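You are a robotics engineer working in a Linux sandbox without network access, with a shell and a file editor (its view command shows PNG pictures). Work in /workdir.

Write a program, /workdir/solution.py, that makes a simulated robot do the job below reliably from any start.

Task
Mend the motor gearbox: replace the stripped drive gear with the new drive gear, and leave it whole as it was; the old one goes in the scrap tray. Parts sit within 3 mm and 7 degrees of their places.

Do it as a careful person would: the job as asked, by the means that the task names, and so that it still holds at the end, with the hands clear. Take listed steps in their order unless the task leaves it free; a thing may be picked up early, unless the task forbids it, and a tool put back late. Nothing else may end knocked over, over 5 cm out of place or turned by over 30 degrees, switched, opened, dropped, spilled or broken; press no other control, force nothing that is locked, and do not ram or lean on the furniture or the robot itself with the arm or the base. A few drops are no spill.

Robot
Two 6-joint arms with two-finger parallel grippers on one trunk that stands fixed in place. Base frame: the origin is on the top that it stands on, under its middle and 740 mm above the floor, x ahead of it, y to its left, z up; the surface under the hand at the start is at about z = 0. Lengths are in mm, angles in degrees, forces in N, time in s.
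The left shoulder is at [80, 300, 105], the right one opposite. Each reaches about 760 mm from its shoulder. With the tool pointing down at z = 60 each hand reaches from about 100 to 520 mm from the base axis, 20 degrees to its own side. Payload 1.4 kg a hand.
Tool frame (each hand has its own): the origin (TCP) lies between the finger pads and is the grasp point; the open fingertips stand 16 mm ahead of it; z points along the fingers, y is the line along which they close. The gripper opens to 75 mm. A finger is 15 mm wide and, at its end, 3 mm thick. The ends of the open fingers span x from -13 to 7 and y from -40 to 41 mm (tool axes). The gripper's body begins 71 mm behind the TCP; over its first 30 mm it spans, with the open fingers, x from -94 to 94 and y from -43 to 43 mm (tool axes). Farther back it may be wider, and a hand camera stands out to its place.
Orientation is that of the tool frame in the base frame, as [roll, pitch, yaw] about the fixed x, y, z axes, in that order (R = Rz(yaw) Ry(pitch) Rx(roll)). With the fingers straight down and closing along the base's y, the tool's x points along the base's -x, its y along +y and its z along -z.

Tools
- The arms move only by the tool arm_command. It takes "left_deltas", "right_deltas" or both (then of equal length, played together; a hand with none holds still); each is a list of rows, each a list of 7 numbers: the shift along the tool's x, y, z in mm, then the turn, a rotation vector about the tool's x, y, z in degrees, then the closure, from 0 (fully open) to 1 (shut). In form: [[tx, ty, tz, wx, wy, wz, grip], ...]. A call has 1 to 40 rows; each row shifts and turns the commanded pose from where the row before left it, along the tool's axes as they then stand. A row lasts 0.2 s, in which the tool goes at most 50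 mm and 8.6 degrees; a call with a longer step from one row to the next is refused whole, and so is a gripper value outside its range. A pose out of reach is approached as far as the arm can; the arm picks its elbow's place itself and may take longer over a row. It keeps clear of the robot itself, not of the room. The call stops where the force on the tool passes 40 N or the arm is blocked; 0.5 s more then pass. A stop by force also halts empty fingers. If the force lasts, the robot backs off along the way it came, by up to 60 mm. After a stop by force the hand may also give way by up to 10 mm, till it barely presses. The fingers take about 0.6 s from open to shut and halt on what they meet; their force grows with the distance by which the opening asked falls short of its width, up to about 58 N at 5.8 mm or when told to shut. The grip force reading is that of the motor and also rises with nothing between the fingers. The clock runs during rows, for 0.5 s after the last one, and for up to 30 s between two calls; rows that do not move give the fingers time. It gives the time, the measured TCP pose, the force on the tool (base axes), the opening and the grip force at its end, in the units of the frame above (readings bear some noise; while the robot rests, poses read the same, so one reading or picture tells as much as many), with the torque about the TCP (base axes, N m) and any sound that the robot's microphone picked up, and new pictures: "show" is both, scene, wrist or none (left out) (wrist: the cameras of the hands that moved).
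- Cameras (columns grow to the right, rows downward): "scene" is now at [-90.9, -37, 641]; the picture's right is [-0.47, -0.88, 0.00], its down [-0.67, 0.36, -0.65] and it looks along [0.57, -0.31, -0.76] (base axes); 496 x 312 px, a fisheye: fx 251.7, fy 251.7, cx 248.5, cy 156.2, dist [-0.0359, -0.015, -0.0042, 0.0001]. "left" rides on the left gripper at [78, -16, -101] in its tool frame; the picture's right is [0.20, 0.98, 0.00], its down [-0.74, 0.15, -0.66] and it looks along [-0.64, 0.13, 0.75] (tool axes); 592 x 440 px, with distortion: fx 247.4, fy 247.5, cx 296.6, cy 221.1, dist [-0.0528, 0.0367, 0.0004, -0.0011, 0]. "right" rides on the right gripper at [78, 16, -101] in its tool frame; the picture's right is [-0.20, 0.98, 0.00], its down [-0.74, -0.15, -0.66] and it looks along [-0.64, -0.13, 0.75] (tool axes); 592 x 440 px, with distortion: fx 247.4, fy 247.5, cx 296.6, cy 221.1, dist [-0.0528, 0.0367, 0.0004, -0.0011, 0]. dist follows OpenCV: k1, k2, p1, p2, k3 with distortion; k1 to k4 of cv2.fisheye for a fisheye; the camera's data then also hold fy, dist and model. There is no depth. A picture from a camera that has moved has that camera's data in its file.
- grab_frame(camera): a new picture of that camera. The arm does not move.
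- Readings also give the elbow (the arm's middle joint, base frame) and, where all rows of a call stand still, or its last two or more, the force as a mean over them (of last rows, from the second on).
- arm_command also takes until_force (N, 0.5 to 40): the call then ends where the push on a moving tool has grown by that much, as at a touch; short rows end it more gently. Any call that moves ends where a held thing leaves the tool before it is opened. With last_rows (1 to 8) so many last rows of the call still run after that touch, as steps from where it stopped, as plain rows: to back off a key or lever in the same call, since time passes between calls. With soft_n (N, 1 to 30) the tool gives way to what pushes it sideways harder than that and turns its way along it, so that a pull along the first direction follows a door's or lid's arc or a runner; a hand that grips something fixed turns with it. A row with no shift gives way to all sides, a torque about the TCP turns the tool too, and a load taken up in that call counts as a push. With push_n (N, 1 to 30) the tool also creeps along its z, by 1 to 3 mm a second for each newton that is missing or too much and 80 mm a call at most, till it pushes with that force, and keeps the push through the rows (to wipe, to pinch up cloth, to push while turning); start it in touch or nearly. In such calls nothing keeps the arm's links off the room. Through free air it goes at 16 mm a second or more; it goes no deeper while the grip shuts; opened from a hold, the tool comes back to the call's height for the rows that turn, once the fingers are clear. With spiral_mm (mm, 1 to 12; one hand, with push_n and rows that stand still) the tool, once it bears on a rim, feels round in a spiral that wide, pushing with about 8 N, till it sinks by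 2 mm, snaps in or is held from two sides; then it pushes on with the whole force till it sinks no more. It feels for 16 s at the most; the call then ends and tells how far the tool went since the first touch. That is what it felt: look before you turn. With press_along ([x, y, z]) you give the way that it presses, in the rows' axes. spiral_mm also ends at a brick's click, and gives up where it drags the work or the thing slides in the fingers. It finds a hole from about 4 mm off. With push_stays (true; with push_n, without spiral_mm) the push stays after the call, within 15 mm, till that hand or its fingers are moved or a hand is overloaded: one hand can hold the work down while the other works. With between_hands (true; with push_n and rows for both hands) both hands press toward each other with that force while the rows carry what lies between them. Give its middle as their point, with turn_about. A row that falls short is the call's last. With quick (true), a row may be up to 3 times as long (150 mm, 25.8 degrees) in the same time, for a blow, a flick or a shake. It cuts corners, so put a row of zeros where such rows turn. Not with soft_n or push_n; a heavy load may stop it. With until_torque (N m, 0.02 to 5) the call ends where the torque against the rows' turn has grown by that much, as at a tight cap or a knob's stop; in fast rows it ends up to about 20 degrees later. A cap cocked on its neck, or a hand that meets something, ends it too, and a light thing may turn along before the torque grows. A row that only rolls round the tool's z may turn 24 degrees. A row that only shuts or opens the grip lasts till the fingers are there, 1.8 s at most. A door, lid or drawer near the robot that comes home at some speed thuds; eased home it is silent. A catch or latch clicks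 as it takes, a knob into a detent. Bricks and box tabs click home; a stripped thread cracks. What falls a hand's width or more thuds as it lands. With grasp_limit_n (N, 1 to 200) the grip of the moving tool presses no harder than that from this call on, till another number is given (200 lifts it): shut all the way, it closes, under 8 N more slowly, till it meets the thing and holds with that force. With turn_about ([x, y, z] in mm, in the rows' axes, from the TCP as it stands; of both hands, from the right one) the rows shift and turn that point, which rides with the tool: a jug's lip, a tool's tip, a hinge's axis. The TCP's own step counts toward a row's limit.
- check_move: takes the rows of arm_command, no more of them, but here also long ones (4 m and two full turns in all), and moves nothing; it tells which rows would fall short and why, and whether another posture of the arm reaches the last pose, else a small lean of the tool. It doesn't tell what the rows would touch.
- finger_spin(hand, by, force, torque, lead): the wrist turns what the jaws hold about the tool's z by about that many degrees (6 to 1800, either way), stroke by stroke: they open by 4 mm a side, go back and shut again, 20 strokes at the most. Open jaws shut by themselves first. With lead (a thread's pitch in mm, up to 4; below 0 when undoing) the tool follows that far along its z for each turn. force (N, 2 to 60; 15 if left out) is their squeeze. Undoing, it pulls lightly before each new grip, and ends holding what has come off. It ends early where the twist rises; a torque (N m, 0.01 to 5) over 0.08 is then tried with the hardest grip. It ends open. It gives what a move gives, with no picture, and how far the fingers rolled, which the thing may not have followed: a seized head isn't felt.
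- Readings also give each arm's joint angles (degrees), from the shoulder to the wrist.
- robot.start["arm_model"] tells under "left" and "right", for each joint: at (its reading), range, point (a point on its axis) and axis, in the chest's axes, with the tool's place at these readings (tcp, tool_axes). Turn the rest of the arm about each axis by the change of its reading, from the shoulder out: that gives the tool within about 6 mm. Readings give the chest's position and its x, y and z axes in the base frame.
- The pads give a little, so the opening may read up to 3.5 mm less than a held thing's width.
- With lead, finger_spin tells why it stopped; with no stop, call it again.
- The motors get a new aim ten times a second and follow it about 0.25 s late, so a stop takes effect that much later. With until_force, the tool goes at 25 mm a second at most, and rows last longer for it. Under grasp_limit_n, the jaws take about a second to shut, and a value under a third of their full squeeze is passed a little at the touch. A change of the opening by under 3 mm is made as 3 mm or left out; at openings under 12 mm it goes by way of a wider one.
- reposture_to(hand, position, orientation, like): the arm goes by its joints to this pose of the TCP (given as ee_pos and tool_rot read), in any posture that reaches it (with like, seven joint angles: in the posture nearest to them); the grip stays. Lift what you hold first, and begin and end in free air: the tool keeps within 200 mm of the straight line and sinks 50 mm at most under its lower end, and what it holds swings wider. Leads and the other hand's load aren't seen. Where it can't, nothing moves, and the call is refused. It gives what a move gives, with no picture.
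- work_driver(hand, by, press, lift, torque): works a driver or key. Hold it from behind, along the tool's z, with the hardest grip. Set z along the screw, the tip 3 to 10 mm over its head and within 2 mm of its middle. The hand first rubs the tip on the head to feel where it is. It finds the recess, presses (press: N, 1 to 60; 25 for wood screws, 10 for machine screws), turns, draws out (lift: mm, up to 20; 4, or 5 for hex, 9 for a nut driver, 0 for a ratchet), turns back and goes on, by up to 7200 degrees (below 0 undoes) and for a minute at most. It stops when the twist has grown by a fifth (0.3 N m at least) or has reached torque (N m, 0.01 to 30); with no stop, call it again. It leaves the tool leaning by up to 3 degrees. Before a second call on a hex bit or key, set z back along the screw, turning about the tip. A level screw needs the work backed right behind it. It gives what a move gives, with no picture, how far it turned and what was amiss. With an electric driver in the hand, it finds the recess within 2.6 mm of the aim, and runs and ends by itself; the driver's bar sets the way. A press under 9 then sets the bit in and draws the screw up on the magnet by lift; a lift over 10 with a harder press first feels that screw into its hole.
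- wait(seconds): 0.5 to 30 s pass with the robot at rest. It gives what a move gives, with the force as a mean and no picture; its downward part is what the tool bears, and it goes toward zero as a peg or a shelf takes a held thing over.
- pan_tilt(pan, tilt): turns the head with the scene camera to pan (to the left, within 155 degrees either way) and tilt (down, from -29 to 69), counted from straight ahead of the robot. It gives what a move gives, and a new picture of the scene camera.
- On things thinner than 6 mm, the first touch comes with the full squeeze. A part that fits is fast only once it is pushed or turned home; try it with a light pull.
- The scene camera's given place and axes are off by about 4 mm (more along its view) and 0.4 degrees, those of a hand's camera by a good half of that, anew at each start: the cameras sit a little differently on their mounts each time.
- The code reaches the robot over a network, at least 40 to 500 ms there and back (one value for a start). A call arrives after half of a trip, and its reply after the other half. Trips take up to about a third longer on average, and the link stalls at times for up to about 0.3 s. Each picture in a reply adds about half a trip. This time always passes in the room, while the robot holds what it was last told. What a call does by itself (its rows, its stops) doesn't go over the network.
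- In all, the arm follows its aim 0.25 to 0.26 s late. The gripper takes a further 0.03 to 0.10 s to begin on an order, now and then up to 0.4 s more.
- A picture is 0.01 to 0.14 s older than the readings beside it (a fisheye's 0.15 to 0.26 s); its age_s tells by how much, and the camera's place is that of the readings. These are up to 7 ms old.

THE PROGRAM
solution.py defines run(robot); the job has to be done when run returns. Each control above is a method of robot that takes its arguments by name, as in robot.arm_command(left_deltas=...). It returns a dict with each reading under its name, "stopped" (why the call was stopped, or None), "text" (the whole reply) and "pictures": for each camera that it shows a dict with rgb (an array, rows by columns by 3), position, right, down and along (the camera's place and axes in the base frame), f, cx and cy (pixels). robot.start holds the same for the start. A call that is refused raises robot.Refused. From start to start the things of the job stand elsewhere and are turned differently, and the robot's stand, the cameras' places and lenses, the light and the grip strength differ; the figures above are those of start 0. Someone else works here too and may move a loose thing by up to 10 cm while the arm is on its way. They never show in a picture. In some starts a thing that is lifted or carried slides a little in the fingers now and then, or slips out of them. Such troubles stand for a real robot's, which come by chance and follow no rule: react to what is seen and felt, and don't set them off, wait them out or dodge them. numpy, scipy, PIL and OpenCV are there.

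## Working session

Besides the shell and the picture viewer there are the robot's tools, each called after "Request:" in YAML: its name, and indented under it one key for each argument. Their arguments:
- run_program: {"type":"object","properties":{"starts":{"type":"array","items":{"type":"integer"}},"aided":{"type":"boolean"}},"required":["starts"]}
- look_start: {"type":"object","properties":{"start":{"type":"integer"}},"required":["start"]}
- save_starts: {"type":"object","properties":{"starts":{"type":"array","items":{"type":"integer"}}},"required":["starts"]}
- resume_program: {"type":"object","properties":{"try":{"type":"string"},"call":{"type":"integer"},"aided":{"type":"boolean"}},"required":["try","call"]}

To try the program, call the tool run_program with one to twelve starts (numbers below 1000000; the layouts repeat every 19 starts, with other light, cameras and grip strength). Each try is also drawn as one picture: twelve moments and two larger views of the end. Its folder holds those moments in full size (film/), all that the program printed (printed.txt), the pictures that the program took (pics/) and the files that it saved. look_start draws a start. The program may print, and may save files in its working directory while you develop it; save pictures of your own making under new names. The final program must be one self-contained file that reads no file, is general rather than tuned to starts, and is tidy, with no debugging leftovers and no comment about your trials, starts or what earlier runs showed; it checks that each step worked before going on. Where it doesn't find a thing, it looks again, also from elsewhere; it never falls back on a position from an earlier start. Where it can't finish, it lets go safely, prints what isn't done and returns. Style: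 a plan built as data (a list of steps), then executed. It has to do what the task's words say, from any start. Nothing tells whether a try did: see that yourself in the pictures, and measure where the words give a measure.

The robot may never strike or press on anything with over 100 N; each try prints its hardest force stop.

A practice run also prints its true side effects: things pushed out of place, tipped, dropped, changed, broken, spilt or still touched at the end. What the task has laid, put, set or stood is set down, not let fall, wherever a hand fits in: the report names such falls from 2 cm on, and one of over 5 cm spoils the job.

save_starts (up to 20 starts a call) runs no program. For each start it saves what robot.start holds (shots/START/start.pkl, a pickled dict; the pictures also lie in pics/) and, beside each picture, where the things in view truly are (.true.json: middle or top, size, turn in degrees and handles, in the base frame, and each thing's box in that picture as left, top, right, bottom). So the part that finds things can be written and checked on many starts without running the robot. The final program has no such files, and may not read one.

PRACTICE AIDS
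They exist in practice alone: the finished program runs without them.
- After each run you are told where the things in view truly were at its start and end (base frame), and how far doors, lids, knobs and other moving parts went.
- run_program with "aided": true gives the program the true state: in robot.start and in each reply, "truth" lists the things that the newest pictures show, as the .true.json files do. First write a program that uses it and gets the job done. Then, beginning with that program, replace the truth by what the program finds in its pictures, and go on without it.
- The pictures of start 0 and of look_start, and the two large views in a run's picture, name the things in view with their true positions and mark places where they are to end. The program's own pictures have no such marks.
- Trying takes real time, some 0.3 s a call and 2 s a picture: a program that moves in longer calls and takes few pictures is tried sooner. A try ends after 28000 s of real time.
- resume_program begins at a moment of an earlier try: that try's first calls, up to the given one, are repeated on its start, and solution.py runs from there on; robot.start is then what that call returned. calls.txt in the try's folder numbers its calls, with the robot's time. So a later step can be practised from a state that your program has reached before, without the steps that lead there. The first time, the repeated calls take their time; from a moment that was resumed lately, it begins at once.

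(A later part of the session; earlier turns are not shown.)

```bash
cd /workdir; cat src/d_*.py src/e_*.py
```

```text
# ----------------------------------------------------------------------------- pictures

class View:
    """One picture with its lens and its camera's pose; `blinds` are convex bodies that hide what lies behind them."""

    def __init__(self, picture, eye, blinds=()):
        self.eye = eye
        self.focal = np.array([picture["f"], picture["fy"]])
        self.centre = np.array([picture["cx"], picture["cy"]]) - 0.5
        self.dist = np.asarray(picture["dist"], float)
        self.fisheye = picture["model"] == "fisheye"
        self.blinds, self.scene = list(blinds), []
        rgb = np.asarray(picture["rgb"], np.float32)
        self.size = np.array(rgb.shape[1::-1])
        self.smooth = cv2.GaussianBlur(rgb, (0, 0), 0.6)
        self.tones = {}

    def tone(self, blur):
        if blur not in self.tones:
            self.tones[blur] = cv2.GaussianBlur(tone(self.smooth), (0, 0), blur)
        return self.tones[blur]

    def project(self, points):
        k = self.dist
        if self.fisheye:
            radius = np.maximum(np.hypot(points[..., 0], points[..., 1]), 1e-9)
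            angle = np.arctan2(radius, points[..., 2])
            flat = points[..., :2] * (angle * np.polyval([*k[::-1], 1], angle ** 2) / radius)[..., None]
        else:
            x, y = (np.clip(points[..., i] / np.maximum(points[..., 2], 1.0), -2, 2) for i in (0, 1))
            r2 = x * x + y * y
            gain = 1 + r2 * (k[0] + r2 * (k[1] + r2 * k[4]))
            flat = np.stack([x * gain + 2 * k[2] * x * y + k[3] * (r2 + 2 * x * x),
                             y * gain + 2 * k[3] * x * y + k[2] * (r2 + 2 * y * y)], axis=-1)
        return self.centre + self.focal * flat

    def inside(self, pixels, margin=5):
        return ((pixels > margin) & (pixels < self.size - 1 - margin)).all(axis=-1)

    def hides(self, points):
        """Which of these points in the camera's frame lie behind a blind?"""
        hidden = np.zeros(len(points), bool)
        for planes in self.blinds:
            hidden |= entry(planes, np.zeros(3), points)[0] < 1
        return hidden

    @staticmethod
    def read(image, pixels):
        return cv2.remap(image, np.ascontiguousarray(pixels, np.float32), None, cv2.INTER_LINEAR,
                         borderMode=cv2.BORDER_REPLICATE)


def cast(rays, shapes, poses, up):
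    """The distance and the tone of the first solid that each ray meets."""
    depth = np.full(len(rays), np.inf)
    tones = np.tile(TONES["table"][0], (len(rays), 1))
    for solids, pose in zip(shapes, poses):
        eye, local = inverse(pose)[:3, 3], rays @ pose[:3, :3]
        for solid in solids:
            ahead = solid.middle - eye
            near = np.flatnonzero(local @ ahead > np.sqrt(max(ahead @ ahead - solid.bound ** 2, 0)))
            if len(near):
                at, plane = entry(solid.planes, eye, local[near], solid.hollow)
                nearer = at < depth[near]
                depth[near[nearer]] = at[nearer]
                lit = np.clip(solid.planes[plane[nearer], :3] @ (up @ pose[:3, :3]), 0, 1)
                tones[near[nearer]] = np.c_[lit, 1 - lit] @ TONES[solid.colour]
    return depth, tones


class Edges:
    """Pieces of edge in the camera's frame, each with the step of tone expected across it."""

    def __init__(self, view, points, runs, steps, body, line):
        self.points, self.step, self.body, self.line = points, steps, body, line
        self.pixels = view.project(points)
        self.slopes = np.stack([view.project(points + axis) - self.pixels for axis in 0.1 * np.eye(3)],
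                               axis=-1) / 0.1
        along = np.einsum("nij,nj->ni", self.slopes, runs)
        self.normal = unit(along[:, ::-1] * (-1, 1))
        self.length = np.linalg.norm(along, axis=1)

    def motion(self, twists):
        """Pixels moved for a unit of each parameter, given each body's (shift, turn) for it."""
        twist = twists[self.body]
        moved = twist[:, :, :3] + cross(twist[:, :, 3:], self.points[:, None])
        return self.slopes @ moved.transpose(0, 2, 1)

    def likeness(self, view, moves, gap, chosen=slice(None)):
        """How like the expected steps of tone those in the picture are, from -1 to 1."""
        image, pixels = view.tone(gap / 2), (self.pixels[chosen] + moves).astype(np.float32)
        aside, step = (gap * self.normal[chosen]).astype(np.float32), self.step[chosen].astype(np.float32)
        seen = view.read(image, pixels + aside) - view.read(image, pixels - aside)
        return 2 * dot(seen, step) / (dot(seen, seen) + dot(step, step) + 0.01)

    def match(self, view, spread):
        """For each piece, the offset along its normal to the likeliest edge, and its worth."""
        offsets = np.arange(-np.ceil(2.5 * spread) - 2, np.ceil(2.5 * spread) + 2.1, 0.5)
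        line = self.pixels[:, None] + offsets[None, :, None] * self.normal[:, None]
        along = (self.normal[:, ::-1] * (1, -1))[:, None]
        profile = sum(view.read(view.smooth, line + s * along) for s in (-1, 0, 1)) / 3
        strength = np.linalg.norm(profile[:, 3:-1] - profile[:, 1:-3], axis=-1)
        before, peak, after = strength[:, :-2], strength[:, 1:-1], strength[:, 2:]
        tones = tone(profile)
        seen, step = tones[:, 6:] - tones[:, :-6], self.step[:, None]
        agree = dot(seen, step) / np.sqrt((dot(seen, seen) + 0.003) * (dot(step, step) + 0.003))
        sure = np.clip(np.linalg.norm(step, axis=-1) / 0.3, 0, 1)
        worth = (1 - sure) * 0.6 + sure * np.clip(agree, 0, 1) ** 2
        worth = worth * peak ** 2 / (peak ** 2 + 100) * ((peak >= before) & (peak > after))
        best = (worth * np.exp(-0.5 * (offsets[3:-3] / spread) ** 2)).argmax(axis=1)
        at = np.arange(len(best)), best
        bend = np.minimum(before[at] - 2 * peak[at] + after[at], -1e-6)
        return offsets[3:-3][best] + 0.25 * np.clip((before[at] - after[at]) / bend, -1, 1), worth[at]


def pieces(shapes, poses):
    """All pieces of edge of the shapes: their middles, runs, bodies and lines."""
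    points, runs, bodies = [], [], []
    for body, (solids, pose) in enumerate(zip(shapes, poses)):
        eye = inverse(pose)[:3, 3]
        for solid in solids:
            for middles, steps in solid.samples(eye):
                points.append(carry(pose, middles))
                runs.append(steps @ pose[:3, :3].T)
                bodies.append(body)
    lines = np.repeat(np.arange(len(runs)), [len(steps) for steps in runs])
    return np.vstack(points), np.vstack(runs), np.array(bodies)[lines], lines


def sight(view, shapes, poses, first=None):
    """The edges that the shapes, or the `first` few of them, would show at these poses in the camera's frame."""
    points, runs, body, line = pieces(shapes[:first], poses)
    strides = np.clip(2.5 * np.linalg.norm(points, axis=1) // (np.linalg.norm(runs, axis=1) * view.focal[0]), 1, 8)
    runs = runs * strides[:, None]
    kept = np.flatnonzero((np.arange(len(runs)) % strides == 0) & (points[:, 2] > 20) & view.inside(view.project(points)))
    rays, distance = unit(points[kept]), np.linalg.norm(points[kept], axis=1)
    aside = unit(cross(rays, runs[kept])) * 1.3 / view.focal[0]
    depths, tones = cast(unit(np.vstack([rays, rays + aside, rays - aside])), shapes, poses, view.eye[2, :3])
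    depths, tones = depths.reshape(3, -1), tones.reshape(3, -1, 3)
    clear = (depths[0] > distance - 1.2) & (depths[1:].max(axis=0) > distance - 3) & ~view.hides(points[kept])
    kept = kept[clear]
    return Edges(view, points[kept], runs[kept], (tones[1] - tones[2])[clear], body[kept], line[kept])


def twists_of(place, values):
    """Each body's motion in the camera's frame for a unit of each parameter."""
    backs = np.array([inverse(pose) for pose in place(values)])
    change = np.array([place(values + step) for step in 0.01 * np.eye(len(values))]) @ backs - np.eye(4)
    return change[:, :, (0, 1, 2, 2, 0, 1), (3, 3, 3, 1, 2, 0)].transpose(1, 0, 2) / 0.01


def search(view, see, place, mean, cov, rng):
    """The likeliest parameters within the whole doubt `cov`, by narrowing random trials."""
    values, spread, weigh = mean, cov, np.linalg.inv(cov)
    edges = None
    for gap in (6, 6, 4, 4, 3, 2, 2):
        if edges is None:
            edges = see(place(values))
            weight = edges.length * np.clip(np.linalg.norm(edges.step, axis=1), 0, 0.5)
            if weight.sum() < 5:
                break
            chosen = rng.choice(len(weight), 250, p=weight / weight.sum())
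            motion = edges.motion(twists_of(place, values))[chosen].reshape(-1, len(mean))
            seen = motion.T @ motion / len(chosen)
        if np.sqrt((seen * spread).sum()) < max(gap / 3, 1.5):
            continue
        trials = rng.standard_normal((1200, len(mean))) @ np.linalg.cholesky(spread).T
        trials[0] = 0
        moves = (trials @ motion.T).reshape(len(trials), -1, 2)
        off = values + trials - mean
        score = edges.likeness(view, moves, gap, chosen).mean(axis=1) - 0.003 * ((off @ weigh) * off).sum(axis=1)
        best = trials[np.argsort(-score)[:40]]
        step = best[:6].mean(axis=0)
        scatter = ((best - step) @ seen * (best - step)).sum(axis=1).mean()
        values, edges = values + step, None
        spread = np.linalg.inv(weigh + seen * 6 / max(scatter, 0.5 * gap ** 2))
    return values


@dataclass
class Fit:
    values: np.ndarray
    cov: np.ndarray
    shown: np.ndarray  # for each body, the pixels of edge that it should show
    found: np.ndarray  # and the share of them that the picture bears out
    weakest: tuple  # these two for all bodies together, across the direction in which they are least

    def score(self):
        return self.shown @ (self.found - 0.3)


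def refine(view, see, place, mean, cov, values, spreads=(3, 2, 1.3, 1, 0.8)):
    """Settles the parameters on the picture's edges, as a Kalman update of (mean, cov)."""
    weigh, twists = np.linalg.inv(cov), twists_of(place, values)
    for spread in spreads:
        edges = see(place(values))
        if len(edges.body) < 10:
            return Fit(mean, cov, np.zeros(len(twists)), np.zeros(len(twists)), (0, 0))
        offset, worth = edges.match(view, spread)
        slope = np.einsum("ni,nik->nk", edges.normal, edges.motion(twists))
        share = edges.length / (4 + np.bincount(edges.line, edges.length)[edges.line] / 12)
        change = np.zeros(len(values))
        for _ in range(4):
            miss = offset - slope @ change
            weight = share * worth / (1 + (miss / (0.7 * spread)) ** 2) ** 2 / 0.5 ** 2
            gain = weigh + slope.T @ (slope * weight[:, None])
            change = np.linalg.solve(gain, slope.T @ (weight * offset) + weigh @ (mean - values))
        values = values + change
    clear = edges.length * np.clip(np.linalg.norm(edges.step, axis=1) / 0.3, 0.1, 1)
    met = clear * (np.abs(miss) < 1.0) * (worth > 0.25)
    shown, found = (np.bincount(edges.body, lengths, len(twists)) for lengths in (clear, met))
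    facing = 2 * (edges.normal @ np.array([bearing(angle)[:2] for angle in range(0, 180, 30)]).T) ** 2
    weakest = (clear @ facing).min(), (met @ facing / (clear @ facing + 1)).min()
    return Fit(values, np.linalg.inv(gain), shown, found / np.maximum(shown, 1), weakest)


# ----------------------------------------------------------------------------- belief

class Belief:
    """Blocks of corrections to the arms and to the things' places, with their joint covariance."""

    def __init__(self):
        self.mean, self.cov = np.zeros(0), np.zeros((0, 0))

    def add(self, doubt):
        self.mean = np.r_[self.mean, np.zeros(len(doubt))]
        self.cov = block_diag(self.cov, np.diag(np.square(doubt, dtype=float)))
        return np.arange(len(self.mean) - len(doubt), len(self.mean))

    def blur(self, block, doubt):
        self.cov[block, block] += np.square(doubt)

    def fade(self, block, keep, doubt):
        """Keeps the share `keep` of what was learnt about a block that strays by `doubt`."""
        keep = np.broadcast_to(keep, len(block))
        self.mean[block] *= keep
        self.cov[block] *= keep[:, None]
        self.cov[:, block] *= keep
        self.blur(block, np.sqrt(1 - keep ** 2) * doubt)

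    def part(self, chosen):
        return self.mean[chosen], self.cov[np.ix_(chosen, chosen)]

    def learn(self, chosen, mean, cov):
        """Takes in a better estimate of the chosen entries."""
        old_mean, old_cov = self.part(chosen)
        gain = np.linalg.solve(old_cov, self.cov[chosen]).T
        self.mean = self.mean + gain @ (mean - old_mean)
        self.cov = self.cov + gain @ (cov - old_cov) @ gain.T
        self.cov = (self.cov + self.cov.T) / 2

    def observe(self, slopes, seen, doubt):
        """Takes in measurements that are linear in the state."""
        gain = np.linalg.solve(slopes @ self.cov @ slopes.T + np.diag(np.square(doubt)), slopes @ self.cov).T
        self.mean = self.mean + gain @ (seen - slopes @ self.mean)
        self.cov = self.cov - gain @ slopes @ self.cov


def flat(shift, yaw=0.0):
    """The doubt about a thing that stands on a level face."""
    return np.maximum((shift, shift, 0.05, 0.02, 0.02, yaw), 0.02)


class Thing:
    """A rigid thing at the place `seat` on its parent: another thing, a hand, or None for the table."""

    def __init__(self, name, belief):
        self.name, self.shape, self.belief = name, SHAPES[name], belief
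        self.block = belief.add(np.ones(6))
        self.parent, self.seat, self.doubt, self.pivot = None, None, None, None
        self.last_seen, self.strayed = None, False
        self.height = max(solid.z1 for solid in self.shape)
        self.outline = np.vstack([np.c_[rim, np.full(len(rim), z)] for solid in self.shape for z in (solid.z0, solid.z1)
                                  for rim in [solid.rim[::1 + len(solid.rim) // 16]]])
        self.radius = np.linalg.norm(self.outline[:, :2], axis=1).max()
        self.middle = frame((MOTOR if name == "case" else 0, 0, self.height / 2))

    def put(self, parent, seat, doubt, pivot=frame()):
        """Sets its place anew, with a doubt that is given along and about the axes of `pivot`."""
        self.parent, self.seat, self.doubt, self.pivot = parent, seat, np.asarray(doubt, float), pivot
        self.belief.fade(self.block, 0.0, self.doubt)

    def lose(self):
        if self.known():
            self.last_seen, self.strayed = self.pose(), True
            self.put(None, None, self.doubt)

    def pose(self, state=None):
        state = self.belief.mean if state is None else state
        local = self.seat @ self.pivot @ nudge(state[self.block]) @ inverse(self.pivot)
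        return local if self.parent is None else self.parent.pose(state) @ local

    def seat_on(self, carrier):
        """Its pose in the frame of a thing that it rides on."""
        local = self.seat @ self.pivot @ nudge(self.belief.mean[self.block]) @ inverse(self.pivot)
        return local if self.parent is carrier else self.parent.seat_on(carrier) @ local

    def centre(self, pose):
        return (pose @ self.middle)[:3, 3]

    def turned(self, pose, by):
        """A pose of it, turned about its middle and in its own axes."""
        return pose @ self.middle @ frame(rotation=turn(by)) @ inverse(self.middle)

    def blocks(self):
        """The entries of the belief that its pose depends on."""
        return self.block if self.parent is None else np.r_[self.block, self.parent.blocks()]

    def loose(self):
        """Does it lie free on a face, where a nudge may shift it?"""
        return self.name not in ("rest", "leaflet") and not isinstance(self.parent, Arm) and not socket_of(self, self.parent)

    def known(self):
        return all(thing.seat is not None for thing in self.lineage())

    def lineage(self):
        """The things that it rides on, from the table up, and itself."""
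        return (self.parent.lineage() if isinstance(self.parent, Thing) else []) + [self]


def socket_of(part, parent):
    return SOCKETS.get((part.name, parent.name)) if isinstance(parent, Thing) else None


def pose_of(parent):
    return np.eye(4) if parent is None else parent.pose()
```

```bash
cd /workdir; cat src/g_*.py src/h_*.py
```

```text
# ----------------------------------------------------------------------------- the bench as it is seen

ENOUGH = 40  # pixels of edge from which a thing can be judged
SURE = 0.45  # the share of them that must be borne out for a new place to be believed
FAINT = 0.3  # the share below which a thing is left out of a fit
GONE = 0.12  # and the share below which it has gone from its place
NUDGES = [(SURE, flat(6, 4), 0.1)]  # a share below which a wider doubt is tried, that doubt, and the gain that it must bring
SLIDES = [(0.7, (4, 0.5, 4, 5, 5, 1), 0.15), (FAINT, (10, 1, 10, 12, 12, 3), 0.25)]


class Lost(Mishap):
    """A thing is not where it was believed to be."""

    def __init__(self, thing):
        super().__init__(f"the {thing.name} is not where it was")
        self.thing = thing


class Bench:
    """The arms, the head and the things, kept up to date by every picture."""

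    def __init__(self, robot):
        self.belief, self.rng = Belief(), np.random.default_rng(0)
        self.arms = [Arm(robot, side, self.belief) for side in ("left", "right")]
        self.head = Head(robot, self.belief)
        self.things = things = {name: Thing(name, self.belief) for name in SHAPES}
        self.seen = {}
        things["rest"].put(things["board"], frame((7.7, 62.3, 0)), flat(2))
        things["leaflet"].put(things["easel"], frame(UP * 2, turn((62, 0, 0))), flat(0.1))
        for name in STANCES:
            self.mount(things[name], things["spares" if name == "new gear" else "case"])

    def mount(self, part, parent):
        """Takes a part to be in its socket."""
        doubt = {"armature": (0.3, 0.3, 0.1, 0.5, 0.5, 0.02), "cover": flat(0.4, 0.7), "coil": flat(1.2)}
        part.put(parent, frame(SOCKETS[part.name, parent.name].place), doubt.get(part.name, flat(0.4)))

    def known(self):
        return [thing for thing in self.things.values() if thing.known()]

    def other(self, arm):
        return self.arms[arm is self.arms[0]]

    def nearest(self, point):
        return sorted(self.arms, key=lambda arm: arm.polar(point)[1])

    def sockets(self, part):
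        """The things that have a socket for a part, each with the part's pose in it."""
        parents = (thing for thing in self.known() if socket_of(part, thing))
        return {parent: parent.pose() @ frame(socket_of(part, parent).place) for parent in parents}

    def obstacles(self):
        """The things at rest with their poses; a missing part counts as being in each of its sockets."""
        for thing in self.things.values():
            if thing.seat is None:
                yield from ((thing, pose) for pose in self.sockets(thing).values())
            elif thing.known() and not isinstance(thing.parent, Arm):
                yield thing, thing.pose()

    def floors(self, points):
        """For each point, the thing over whose floor it is (None for the table), and that floor's height."""
        under, heights = np.full(len(points), None), np.zeros(len(points))
        for name, (height, *half) in FLOORS.items():
            thing = self.things[name]
            if thing.known():
                on = (np.abs(carry(inverse(thing.pose()), points)[:, :2]) < half).all(axis=1)
                under[on], heights[on] = thing, height
        return under, heights

    def adopt(self, thing, pose):
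        """Takes a missing thing to be at the pose that a search has found."""
        if thing.name not in STANCES:
            return thing.put(None, upright(*pose[:2, 3], heading(pose[:3, 0])), flat(8, 6))
        outward = bearing(self.nearest(pose[:3, 3])[0].polar(pose[:3, 3])[0])
        if thing.name not in ONE_WAY_UP and pose[:3, 2] @ (UP - 0.4 * outward) < 0:
            pose = thing.turned(pose, (180, 0, 0))
        is_round = not STANCES[thing.name][0].period
        for parent, place in self.sockets(thing).items():
            gap = gap_between(place, pose)
            if np.linalg.norm(gap[:3]) < 3.5 and (lean_of(pose) if is_round else np.linalg.norm(gap[3:])) < 7:
                return self.mount(thing, parent)
        if is_round:
            pose = thing.turned(pose, UP * heading(-pose[2, :2]))
        stance, foot = footing(thing.name, pose)
        height, doubt = self.floors(foot[None, :3, 3])[1][0], (3, 3, 2, 4, 4, 4 * bool(stance.period) + 0.02)
        if lean_of(foot) < 7 and foot[2, 3] < height + 3:
            foot, doubt = upright(*foot[:2, 3], heading(foot[:3, 0]), height), flat(3, 4 * bool(stance.period))
        return thing.put(None, foot @ stance.pose(), doubt, inverse(stance.pose()))

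    def in_view(self, view):
        back = inverse(view.eye)
        outlines = {thing: carry(back @ thing.pose(), thing.outline) for thing in self.known()}
        return [thing for thing, points in outlines.items()
                if (view.inside(view.project(points), -30) & (points[:, 2] > 20)).any()]

    def fit(self, camera, view, things):
        """Fits the camera's and the things' places to a picture, within their doubts."""
        chosen = np.unique(np.concatenate([camera.blocks(), *(thing.blocks() for thing in things)]))
        shapes = [thing.shape for thing in things]

        def place(values):
            state = self.belief.mean.copy()
            state[chosen] = values
            back = inverse(camera.eye(state))
            return [back @ thing.pose(state) for thing in things]

        def see(poses):
            return sight(view, shapes, poses)

        mean, cov = self.belief.part(chosen)
        return chosen, refine(view, see, place, mean, cov, search(view, see, place, mean, cov, self.rng))

    def correct(self, camera, view, things, slides):
        """Corrects the belief by a picture, allowing for things that were nudged and, if it `slides`, for the held one."""
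        chosen, fit = self.fit(camera, view, things)
        freed = set()
        for i in np.argsort(-fit.shown):
            thing = things[i]
            for below, doubt, gain in NUDGES if thing.loose() else SLIDES * (slides and isinstance(thing.parent, Arm)):
                if fit.shown[i] > ENOUGH and fit.found[i] < below:
                    cov = self.belief.cov.copy()
                    self.belief.blur(thing.block, doubt)
                    other = self.fit(camera, view, things)[1]
                    if other.found[i] > max(fit.found[i] + gain, SURE) and other.score() > fit.score():
                        fit = other
                        freed.add(thing)
                    else:
                        self.belief.cov = cov
        self.seen = {thing: found for thing, shown, found in zip(things, fit.shown, fit.found) if shown > ENOUGH}
        present = [thing for thing in things if self.seen.get(thing, 1) > FAINT]
        if present and len(present) < len(things):
            chosen, fit = self.fit(camera, view, present)
        if present and fit.found @ fit.shown > SURE * fit.shown.sum():
            self.belief.learn(chosen, fit.values, fit.cov)
            for part in freed & {arm.held for arm in self.arms}:
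                part.put(part.parent, part.seat_on(part.parent), part.doubt, part.pivot)

    def look(self, camera, slides=True):
        """Learns from a camera's newest picture, and gives it with the things that are known to be in it."""
        view, self.seen = camera.view(), {}
        if camera.held:
            camera.held.put(camera, camera.held.seat, camera.held.doubt, camera.held.pivot)
        for arm in self.arms:
            if arm.offers and arm is not camera:
                view.blinds += arm.blinds(arm.width, inverse(view.eye) @ arm.pose())
        things = [thing for thing in self.in_view(view) if thing.lineage()[0].name != "easel"]
        if things:
            self.correct(camera, view, things, slides)
        view.eye = camera.eye()
        view.scene = [(thing.shape, inverse(view.eye) @ thing.pose()) for thing in self.in_view(view)]
        return view


# ----------------------------------------------------------------------------- the search for a missing thing

TILE = 80  # pixels within which a thing's look is taken to stay the same
CLOSE = 330  # mm within which a picture tells how a part lies
PROMISING, LIKELY, CERTAIN = 1.0, 3.0, 6.0  # scores of a lead
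LOOKALIKES = {"cover": 180 * np.eye(3), "ratchet": [(180, 0, 0)],  # turns after which a thing looks much the same
              "case": [(0, 0, yaw) for yaw in range(0, 360, 15)], "board": [(0, 0, 180)],
              "spares": [(0, 0, yaw) for yaw in (90, 180, 270)]}


@dataclass
class Lead:
    """A pose that a missing thing may have, with what the pictures say of it."""
    pose: np.ndarray
    centre: np.ndarray
    score: float
    witnesses: int  # pictures from close by that bear it out


class Search:
    """Goes through the pictures taken since a thing went missing, and keeps the best leads."""

    def __init__(self, bench, thing):
        self.bench, self.thing, self.is_part = bench, thing, thing.name in STANCES
        self.views, self.leads, self.inspected = [], [], []
        riders = [other for other in bench.things.values() if thing in other.lineage()[:-1]]
        self.shapes = [other.shape for other in [thing, *riders]]
        self.seats = [np.eye(4), *(other.seat_on(thing) for other in riders)]
        self.doubt = (6, 6, 6, 15, 15, 15 if thing.name == "cover" else 0.02) if self.is_part else (8, 8, 4, 0.4, 0.4, 6)
        self.hints = [] if thing.last_seen is None else [thing.last_seen] + [
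            pose for pose in bench.sockets(thing).values() if np.linalg.norm((pose - thing.last_seen)[:2, 3]) < 60]

    def attitudes(self):
        """The poses, a few degrees apart, in which the thing's middle may be over a point of a level face."""
        if not self.is_part:
            return [upright(0, 0, yaw) for yaw in range(0, 90 if self.thing.name == "tray" else 360, 10)]
        poses, step = [], 15 if self.thing.height > 100 else 30
        for stance in STANCES[self.thing.name]:
            poses += [upright(0, 0, yaw) @ stance.pose() for yaw in range(0, stance.period or 1, step)]
            if not stance.period and self.thing.height < 20:
                poses += [frame(UP * 0.7 * self.thing.radius, turn(42 * bearing(yaw))) @ stance.pose()
                          for yaw in range(0, 360, 60)]
        return [shifted(pose, self.thing.centre(pose) * (-1, -1, 0)) for pose in poses]

    def grounds(self):
        """Points all over each face that the thing may rest on, with the thing to which that face belongs."""
        (x0, x1), (y0, y1) = TABLE
        points = np.stack(np.meshgrid(np.arange(x0, x1, 2.0), np.arange(y0, y1, 2.0), [0.0]), axis=-1).reshape(-1, 3)
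        under, heights = self.bench.floors(points)
        for floor in dict.fromkeys(under) if self.is_part else [None]:
            on = under == floor
            yield floor, points[on] + UP * heights[on, None]
            if floor is self.bench.things["case"]:
                yield floor, points[on] + UP * 64

    def guesses(self, view):
        """The poses at which a picture looks most like the thing."""
        back, attitudes, guesses = inverse(view.eye), self.attitudes(), []
        size = self.thing.radius
        for floor, points in self.grounds():
            local = carry(back, points + UP * min(size, self.thing.height / 2))
            pixels, distance = view.project(local), np.linalg.norm(local, axis=1)
            gaps = np.clip(size * view.focal[0] / distance / 6, 2, 5).round()
            kept = np.flatnonzero((local[:, 2] > 0.3 * distance) & (distance < 1.9 * view.eye[2, 3]) & view.inside(pixels))
            kept = kept[np.unique(pixels[kept] // (0.8 * gaps[kept, None]) @ (1, 1000), return_index=True)[1]]
            kept = kept[~view.hides(local[kept])]
            tiles = pixels[kept] // TILE @ (1, 1000)
            under = [(floor.shape, back @ floor.pose())] if floor else []
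            for tile in set(tiles):
                spots, gap = points[kept[tiles == tile]], np.median(gaps[kept[tiles == tile]]).round()
                here = (self.best_spot(view, under, attitude, spots, gap) for attitude in attitudes)
                guesses += sorted(here, key=lambda guess: -guess[0])[:2 if self.is_part else 6]
        return [pose for _, pose in sorted(guesses, key=lambda guess: -guess[0])[:10]]

    def best_spot(self, view, under, attitude, spots, gap):
        """Of some spots near one another, the one at which the picture is most like the thing in this attitude."""
        back, centre = inverse(view.eye), spots.mean(axis=0)
        edges = self.see(view, under, back @ shifted(attitude, centre))
        weight = edges.length * np.clip(np.linalg.norm(edges.step, axis=1), 0, 0.5)
        if weight.sum() < 4:
            return -1.0, attitude
        chosen = self.bench.rng.choice(len(weight), 80, p=weight / weight.sum())
        moves = edges.slopes[chosen] @ (back[:3, :3] @ (spots - centre).T)
        scores = edges.likeness(view, moves.transpose(2, 0, 1), gap, chosen).mean(axis=1)
        return scores.max() * min(weight.sum(), 60) ** 0.25, shifted(attitude, spots[scores.argmax()])

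    def see(self, view, scene, pose):
        bodies = [(shape, pose @ seat) for shape, seat in zip(self.shapes, self.seats)] + scene
        edges = sight(view, *zip(*bodies), len(self.shapes))
        edges.body[:] = 0
        return edges

    def judge(self, pose):
        """Fits the thing, from near a pose, to the nearest pictures that have it in view."""
        middle, results = self.thing.middle, []
        places = {view: carry(inverse(view.eye), self.thing.centre(pose)) for view in self.views}
        views = sorted((view for view, place in places.items() if place[2] > 30 and view.inside(view.project(place), 0)
                        and not view.hides(place[None])[0]), key=lambda view: np.linalg.norm(places[view]))
        mean, cov = np.zeros(6), np.diag(np.square(self.doubt))

        def moved(values):
            return pose @ middle @ nudge(values) @ inverse(middle)

        for view in views[:4]:
            def place(values):
                return [inverse(view.eye) @ moved(values)]

            def see(poses):
                return self.see(view, view.scene, poses[0])

            fit = refine(view, see, place, mean, cov, search(view, see, place, mean, cov, self.bench.rng))
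            results.append((*fit.weakest, np.linalg.norm(places[view])))
            mean, cov = fit.values, 2 * fit.cov + np.diag(np.minimum(self.doubt, 1.5) ** 2)
        shown, found, distance = np.reshape(results, (-1, 3)).T
        return Lead(moved(mean), self.thing.centre(moved(mean)), np.sqrt(shown) @ (found - (0.35 if self.is_part else 0.25)),
                    np.count_nonzero((shown > 25) & (found > 0.4) & (distance < CLOSE)))

    def plausible(self, pose):
        """Does the thing at this pose rest on something, and not sink into it?"""
        if not self.is_part or any(np.linalg.norm(self.thing.centre(pose) - self.thing.centre(place)) < 4
                                   for place in self.bench.sockets(self.thing).values()):
            return True
        points = carry(pose, self.thing.outline)
        gaps = [points[:, 2].min()]
        for other in self.bench.known():
            local = carry(inverse(other.pose()), points)
            gaps += [solid.distance(local).min() for solid in other.shape]
        return -5 < gaps[0] and -4.5 < min(gaps) < 7

    def add(self, view):
        """Weighs the old leads, the hints and new guesses against one more picture."""
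        self.views.append(view)
        leads = [self.judge(pose) for pose in [*self.hints, *(lead.pose for lead in self.leads), *self.guesses(view)]]
        if leads:
            best = max(leads, key=lambda lead: lead.score).pose
            leads += [self.judge(self.thing.turned(best, by)) for by in LOOKALIKES.get(self.thing.name, ())]
        self.leads = []
        for lead in sorted(leads, key=lambda lead: -lead.score):
            if len(self.leads) < 4 and self.plausible(lead.pose) and not self.near(lead.centre, 15):
                self.leads.append(lead)

    def near(self, point, within):
        return [lead for lead in self.leads if np.linalg.norm(lead.centre - point) < within]

    def best(self, score):
        return self.leads[0] if self.leads and self.leads[0].score > score else None

    def settled(self):
        lead = self.best(CERTAIN if self.is_part else LIKELY)
        return lead is not None and (not self.is_part or lead.witnesses >= 2)

    def hunch(self):
        """The place of the best lead for a part that has not yet been looked at from close by, or None."""
        for lead in self.leads if self.is_part and len(self.inspected) < 8 else ():
            if lead.score > PROMISING and all(np.linalg.norm(lead.centre - old) > 30 for old in self.inspected):
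                self.inspected.append(lead.centre)
                return lead.centre
        return None
```

```bash
cd /workdir; cat src/i_*.py
```

```text
# ----------------------------------------------------------------------------- grasps, places and routes

ROOM = 24  # mm kept between a travelling hand and anything else
MARGINS = (10, 5, 0)  # mm to spare where a hand works: the most that can be had is taken
JAW_GAPS = 18, 10  # mm by which the open fingers are wider than a part, and that in a cramped place
BACK_OFF = 55  # mm from which one hand comes straight in to take a part from the other
COURSES = np.outer((0, 15, 30, 50, 70, 90, 100, 108), (1, -1)).ravel()[1:]  # of the fingers, from the arm's own heading
ATTITUDES = [*((0, pitch) for pitch in (44, 52, 70, 88)), *product((95, -95), (100, 112, 124))]  # course and pitch
LOOKOUTS = ((85, 130), (72, 120), (78, 170), (58, 110), (70, 200), (58, 235))  # pitch and height of a hand that looks


@dataclass(frozen=True)
class Grasp:
    """In a part's frame: the tool, and a frame between the pads with x along the fingers' course and y across it."""
    tool: np.ndarray
    pivot: np.ndarray
    width: float
    spread: float

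    def backed(self, by):
        return self.tool @ frame((0, 0, -by))


def grasp_of(stance, grip, course, pitch, gap=JAW_GAPS[0]):
    axes, back = tool_axes(course, pitch), inverse(stance.pose()) @ frame((grip.along, 0, 0))
    place = -axes @ (1, 0, 14)
    place[2] = grip.toe - min(axes[2] @ (x, 0, 16) for x in FINGERTIP)
    return Grasp(back @ frame(place, axes), back @ upright(0, 0, course, grip.toe + 4), grip.width,
                 min(grip.width + gap, FULL_WIDTH))


def hold_of(arm):
    """The grasp by which a hand holds its part."""
    return Grasp(inverse(arm.held.seat_on(arm)), arm.held.pivot, arm.held_width, arm.spread)


def toe_of(tool):
    """The height of the fingertips."""
    return min(carry(tool, (x, 0, 16))[2] for x in FINGERTIP)


def parking(arm):
    """Where a hand waits: up, drawn in and off the middle of the table."""
    course = 45 if arm.side == "left" else 0
    return frame(np.r_[arm.points[0, :2], 235] + 230 * bearing(course), tool_axes(course, 58))


def placed(balls, poses):
    """All the balls at all the poses."""
    return np.vstack([np.c_[carry(pose, balls[:, :3]), balls[:, 3]] for pose in poses])


def body_of(part):
    """Points all over a part, as balls in its frame."""
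    points = np.vstack([part.outline * (share, share, 1) for share in (1, 0.5)])
    return np.c_[points, np.zeros(len(points))]


def gap_of(balls, others):
    return (cdist(balls[:, :3], others[:, :3]) - balls[:, 3:] - others[:, 3]).min()


def axes_of(first, second):
    """Axes with x along `first`, and y toward `second`."""
    third = unit(cross(first, second))
    return np.c_[unit(first), cross(third, unit(first)), third]


class Planner:
    """Chooses among the ways of doing a thing one that is within reach and clear of all that is known."""

    def __init__(self, bench):
        self.bench = bench

    def load(self, arm):
        """Balls, in the tool's frame, that hold the hand and what it carries."""
        balls = [arm.balls(width) for width in (arm.width, arm.opening or arm.width)]
        return np.vstack(balls + [placed(body_of(arm.held), [arm.held.seat_on(arm)])] if arm.held else balls)

    def room(self, arm, balls, without=None, floor=None):
        """The least gap between an arm's balls and all but the thing `without`; or all that is higher than `floor`."""
        middles, other = balls[:, :3], self.bench.other(arm)
        gaps = [solid.distance(middles) - 10 for solid in OFF_LIMITS]
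        if floor is None:
            blind = not all(self.bench.things[name].known() for name in FIXTURES)
            gaps.append(middles[:, 2] - 180 * blind)
        if other.offers:
            theirs = placed(self.load(other), [other.pose()])
            gaps.append((cdist(middles, theirs[:, :3]) - theirs[:, 3]).min(axis=1))
        else:
            waits = parking(other)
            gaps.append(PARKED_ARM.distance(carry(inverse(upright(*waits[:2, 3], course_of(waits))), middles)))
        for thing, pose in self.bench.obstacles():
            if thing is not without:
                local = carry(inverse(pose), middles)
                gaps += [solid.distance(local) for solid in thing.shape
                         if floor is None or abs(pose[2, 2]) < 0.98 or carry(pose, UP * solid.z1)[2] > floor + 1]
        return (np.min(gaps, axis=0) - balls[:, 3]).min()

    def rise(self, part, pose, grasp):
        """How far the hand goes straight down to, and up from, a part at this pose."""
        rises = [30, carry(pose, part.outline)[:, 2].max() + 15 - toe_of(pose @ grasp.tool)]
        for parent, place in self.bench.sockets(part).items():
            if np.linalg.norm((place - pose)[:2, 3]) < 15:
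                rises.append(socket_of(part, parent).stops[0] + 10 - pose[2, 3])
        return max(rises)

    def suits(self, arm, part, pose, grasp, margin):
        """Can the open hand go straight down to the part at this pose, and up again?"""
        if not 160 + 4 * margin < arm.polar(pose[:3, 3])[1] < 720:
            return False
        poses = [above(pose @ grasp.tool, height) for height in np.linspace(0, self.rise(part, pose, grasp), 5)]
        balls, floor = placed(arm.balls(grasp.spread), poses), carry(pose, part.outline)[:, 2].min()
        return ((balls[:, 2] - balls[:, 3]).min() > floor - 4.5 and self.room(arm, balls, part, floor) > margin - 3
                and arm.joints_for(poses[0], margin=2 + 0.4 * margin) is not None
                and arm.joints_for(poses[-1], margin=1 + 0.4 * margin, tips=(0, 4 - 0.4 * margin)) is not None)

    def holds(self, part, pose, margin, every):
        """The arms and grasps that can take a part at this pose; of grasps that differ only in spin, one or `every`."""
        stance, foot = footing(part.name, pose)
        grips = stance.grips if margin == 0 or stance is not STANCES[part.name][0] else stance.grips[:1]
        for grip, pitch, arm in product(grips, stance.pitches, self.bench.nearest(pose[:3, 3])):
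            courses = [] if stance.period else arm.polar(pose[:3, 3])[0] - heading(foot[:3, 0]) + COURSES
            grasps = (grasp_of(stance, grip, course, pitch, JAW_GAPS[margin == 0]) for course in [*courses, 0, 180])
            fitting = (grasp for grasp in grasps if self.suits(arm, part, pose, grasp, margin))
            yield from ((arm, grasp) for grasp in islice(fitting, None if every or stance.period else 1))

    def spots(self, arm, part, parent):
        """Free places for a part on a thing's floor or on the table, in that thing's frame, the handiest first."""
        height, *half = FLOORS[parent.name] if parent else (0, 150, 500)
        counts = (np.array(half) - part.radius - 8) // 14
        spots = np.stack(np.meshgrid(*(14 * np.arange(-count, count + 1) for count in counts), [height]), axis=-1)
        spots = spots.reshape(-1, 3) + (0 if parent else (300, 0, 0))
        places, free = carry(pose_of(parent), spots), []
        reaches = {other: np.linalg.norm(places[:, :2] - other.points[0, :2], axis=1) for other in self.bench.arms}
        if parent is None:
            costs = sum(np.abs(reach - 330) for reach in reaches.values())
        elif parent.name == "board":
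            to_case = np.linalg.norm(places - self.bench.things["case"].pose()[:3, 3], axis=1)
            costs = np.abs(reaches[arm] - 290) + to_case * (0.5 if part.height < 20 else -0.3)
        else:
            costs = np.linalg.norm(spots[:, :2], axis=1)
        for i in np.argsort(costs):
            column = np.array([(*places[i] + UP * z, part.radius) for z in (5, part.height)])
            if all(np.linalg.norm(spots[i] - spot) > 22 for spot in free) and self.room(arm, column, part, height) > 14:
                free.append(spots[i])
            if len(free) == (36 if parent else 12):
                break
        return free

    def route(self, arm, goal):
        """Joint angles along the lowest clear way to a pose."""
        end, balls, routes = arm.joints_for(goal, tips=SMALL_TIPS), self.load(arm), []
        if end is None:
            raise Mishap(f"the {arm.side} hand cannot reach {goal[:3, 3].round()}")
        at_ends = self.room(arm, placed(balls, [arm.pose(), goal]))
        for height in range(int(min(arm.pose()[2, 3], goal[2, 3])), 340, 15):
            knots = [arm.joints, self.raised(arm, arm.pose(), height), self.raised(arm, goal, height), end]
            if any(knot is None for knot in knots):
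                continue
            legs = [np.linspace(a, b, 2 + int(np.abs(b - a).max() / 1.5)) for a, b in zip(knots, knots[1:])]
            up, across, down = (self.room(arm, placed(balls, [arm.pose(joints=joints) for joints in leg])) for leg in legs)
            if min(up, down) > min(3, at_ends - 3) and across > min(3, at_ends - 1):
                routes.append((min(across, min(up, down) + max(0, ROOM + 3 - at_ends), ROOM), np.vstack(legs)))
                if routes[-1][0] == ROOM:
                    break
        if not routes:
            raise Mishap(f"the {arm.side} hand has no clear way to {goal[:3, 3].round()}")
        return max(routes, key=lambda route: route[0] // 3)[1]

    @staticmethod
    def raised(arm, pose, height):
        """Joint angles that have the tool over this pose at `height` or more, tipped if need be."""
        course, reach = arm.polar(pose[:3, 3])
        lift = max(0, height - pose[2, 3])
        outward = bearing(course) * np.clip(220 - reach, 0, lift)
        return arm.joints_for(shifted(pose, UP * lift + outward), tips=range(0, 46, 3))

    def vantage(self, arm, point, aside):
        """A clear pose from which the hand's camera has a point in plain view, or None."""
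        course, balls = arm.polar(point)[0] + aside, self.load(arm)
        for (pitch, height), ahead in product(LOOKOUTS, (24, 16, 29, 8)):
            pose = frame(UP * height, tool_axes(course, pitch))
            eye = carry(pose, arm.mount[:3, 3])
            back = (eye[2] - point[2]) / np.tan(np.radians(pitch - ahead)) + eye @ bearing(course)
            pose = shifted(pose, point * (1, 1, 0) - bearing(course) * back)
            if (arm.polar(pose[:3, 3])[1] > 170 and arm.joints_for(pose, margin=3) is not None
                    and self.room(arm, placed(balls, [pose])) > ROOM):
                return pose
        return None


class Errand:
    """Chooses the next step that brings a part nearer to its target."""

    def __init__(self, planner, part, target):
        self.planner, self.bench, self.part, self.target = planner, planner.bench, part, target
        if part.name == "armature" and part.strayed:  # on its rest it can be gripped anew in the proper way
            self.target = planner.bench.things["rest"]
        self.stances, self.board = STANCES[part.name], planner.bench.things["board"]
        self.spots, self.finals = cache(planner.spots), cache(self.grasps_that_finish)

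    def steps(self):
        """Steps of the best kind that can be done, as (skill, arguments): each by another grasp."""
        part, held = self.part, isinstance(self.part.parent, Arm)
        holds = cache(lambda margin, every: [(part.parent, hold_of(part.parent))] if held
                      else list(self.planner.holds(part, part.pose(), margin, every)))
        for sequel in (self.as_it_was, self.direct, self.relay, self.tip_over, self.turn_over):
            any_found = False
            for margin in MARGINS:
                for arm, grasp in holds(margin, sequel == self.turn_over or sequel == self.as_it_was and self.keeps_spin()):
                    for step in islice(sequel(arm, grasp, margin), 1):
                        any_found = True
                        yield step if held else ("take", arm, part, grasp)
            if any_found:
                return

    def keeps_spin(self):
        return self.target.name == "case"

    def puts(self, arm, grasp, margin, parent, courses, stance=None):
        """The ways to put the part on `parent` by this grasp; with no `courses`, turned as it was."""
        part, base, socket, stance = self.part, pose_of(parent), socket_of(self.part, parent), stance or self.stances[0]
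        tool = stance.pose() @ grasp.tool
        if tool[2, 2] > -0.6 or part.name == "armature" and (stance is self.stances[0]) != bool(socket):
            return
        for spot in [socket.place] if socket else self.spots(arm, part, parent):
            away = arm.polar(carry(base, spot))[0] - heading(base[:3, 0]) - course_of(tool)
            for yaw in [0] if courses is None else away + courses:
                seat = upright(*spot[:2], yaw, spot[2]) @ stance.pose()
                if self.planner.suits(arm, part, base @ seat, grasp, margin) and (
                        socket or self.planner.room(arm, placed(body_of(part), [base @ seat]), part, spot[2]) > 10):
                    yield "put", arm, parent, seat

    def as_it_was(self, arm, grasp, margin):
        """Straight to the target: on the case turned as it was, elsewhere with the hand turned but little."""
        return self.puts(arm, grasp, margin, self.target, None if self.keeps_spin() else COURSES[:7]) if margin else ()

    def direct(self, arm, grasp, margin):
        """Straight to the target, with any spin that makes no difference."""
        return self.puts(arm, grasp, margin, self.target, None if self.keeps_spin() and self.stances[0].period else COURSES)

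    def grasps_that_finish(self, stance):
        """The arms and grasps by which the part can go straight to the target from this stance."""
        grasps = [grasp_of(stance, stance.grips[0], course, pitch)
                  for pitch in stance.pitches for course in ((0, 180) if stance.period else (0,))]
        return [(arm, grasp) for arm, grasp in product(self.bench.arms, grasps) if any(self.direct(arm, grasp, 3))]

    def leads_on(self, stance, pose):
        for arm, grasp in self.finals(stance):
            spins = [0] if stance.period else arm.polar(pose[:3, 3])[0] - heading(pose[:3, 0]) + COURSES[:5]
            if any(self.planner.suits(arm, self.part, pose @ upright(0, 0, spin), grasp, 5) for spin in spins):
                return True
        return False

    def relay(self, arm, grasp, margin):
        """To a place from which the other hand or another grasp can take it on."""
        for stance, parent in product(self.stances[:1 + (self.part.height > 50)], (None, self.board)):
            for step in self.puts(arm, grasp, margin, parent, COURSES, stance) if self.finals(stance) else ():
                if self.leads_on(stance, pose_of(parent) @ step[-1]):
                    yield step

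    def lay(self, arm, grasp, margin):
        """To a free spot of the table, as low as the hand can get it; what leans will then lie down."""
        seats = []
        for (course, pitch), spot in product(ATTITUDES, self.spots(arm, self.part, None)):
            pose = frame(rotation=tool_axes(arm.polar(spot)[0] + course, pitch)) @ inverse(grasp.tool)
            lowest = min(carry(pose, self.part.outline)[:, 2].min(), toe_of(pose @ grasp.tool) - 1.5)
            seats.append(shifted(pose, spot - (*self.part.centre(pose)[:2], lowest)))
        for seat in sorted(seats, key=lambda seat: round(self.part.centre(seat)[2])):
            if self.planner.suits(arm, self.part, seat, grasp, margin):
                yield "put", arm, None, seat

    def tip_over(self, arm, grasp, margin):
        """Down so that it tips upright, if this grasp cannot stand it so."""
        if self.part.name == "armature" or any(self.puts(arm, grasp, margin, None, COURSES[:5])):
            return ()
        return (step for step in self.lay(arm, grasp, margin) if lean_of(step[-1]) < (55 if self.part.height < 20 else 30))

    def asides(self, arm, grasp):
        """The ways to put the held part out of the way: in a socket off the case, standing free, or as it will lie."""
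        parents = [*(thing for thing in self.bench.sockets(self.part) if thing.name != "case"), self.board, None]
        for margin, parent in product(MARGINS, parents):
            yield from self.puts(arm, grasp, margin, parent, COURSES)
        yield from self.lay(arm, grasp, 0)

    def turn_over(self, arm, grasp, margin):
        """To the other hand, which takes it by a grasp that can stand it upright."""
        other, stance = self.bench.other(arm), self.stances[0]
        if self.part.name == "armature" or grasp.tool[2, 2] < -0.75:
            return
        mine = np.vstack([placed(arm.balls(grasp.width), [grasp.tool]),
                          placed(arm.balls(grasp.spread), [grasp.backed(by) for by in (0, 15, 30)])])
        seconds = []
        for grip, course, pitch in product(stance.grips, range(0, 360, stance.period or 30), {*stance.pitches, 52}):
            second = grasp_of(stance, grip, course, pitch)
            sight_line = np.linspace(carry(second.tool, other.mount[:3, 3]), second.pivot[:3, 3], 8)[:-2]
            theirs = np.vstack([placed(other.balls(second.width), [second.tool]), np.c_[sight_line, np.full(6, 4)],
                                placed(other.balls(second.spread), [second.backed(by) for by in (0, 15, 30)])])
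            seconds.append((min(gap_of(mine, theirs), 12) - 0.5 * stance.grips.index(grip), second))
        for gap, second in sorted(seconds, key=lambda pair: -pair[0])[:12]:
            if gap > margin / 2 - 1:
                yield from (("hand_over", arm, second, pose) for pose in self.meetings(arm, grasp, second, margin))

    def meetings(self, arm, grasp, second, margin):
        """Poses of the part in free air at which both hands can work on it."""
        other, ours, theirs = self.bench.other(arm), grasp.tool[:3, 2], second.tool[:3, 2]
        for dip, swing, x, z in product((45, 70, 20, 0), (0, 20, -20), (300, 240), (270, 220)):
            across, onward = turn(UP * swing) @ (0, -arm.outward, 0), tool_axes(swing, dip)[:, 2]
            rotation = axes_of(across, onward) @ axes_of(ours - theirs, ours + theirs).T
            pose = frame((x, 0, z) - rotation @ second.pivot[:3, 3], rotation)
            tools = [(hand, pose @ each.backed(by)) for hand, each in ((arm, grasp), (other, second)) for by in (0, BACK_OFF)]
            if ((pose @ second.tool @ other.mount)[2, 2] < 0.25
                    and all(hand.joints_for(tool, margin=5 + margin) is not None for hand, tool in tools)
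                    and all(self.planner.room(hand, placed(hand.balls(FULL_WIDTH), [tool]), self.part) > ROOM
                            for hand, tool in tools)):
                yield pose
```

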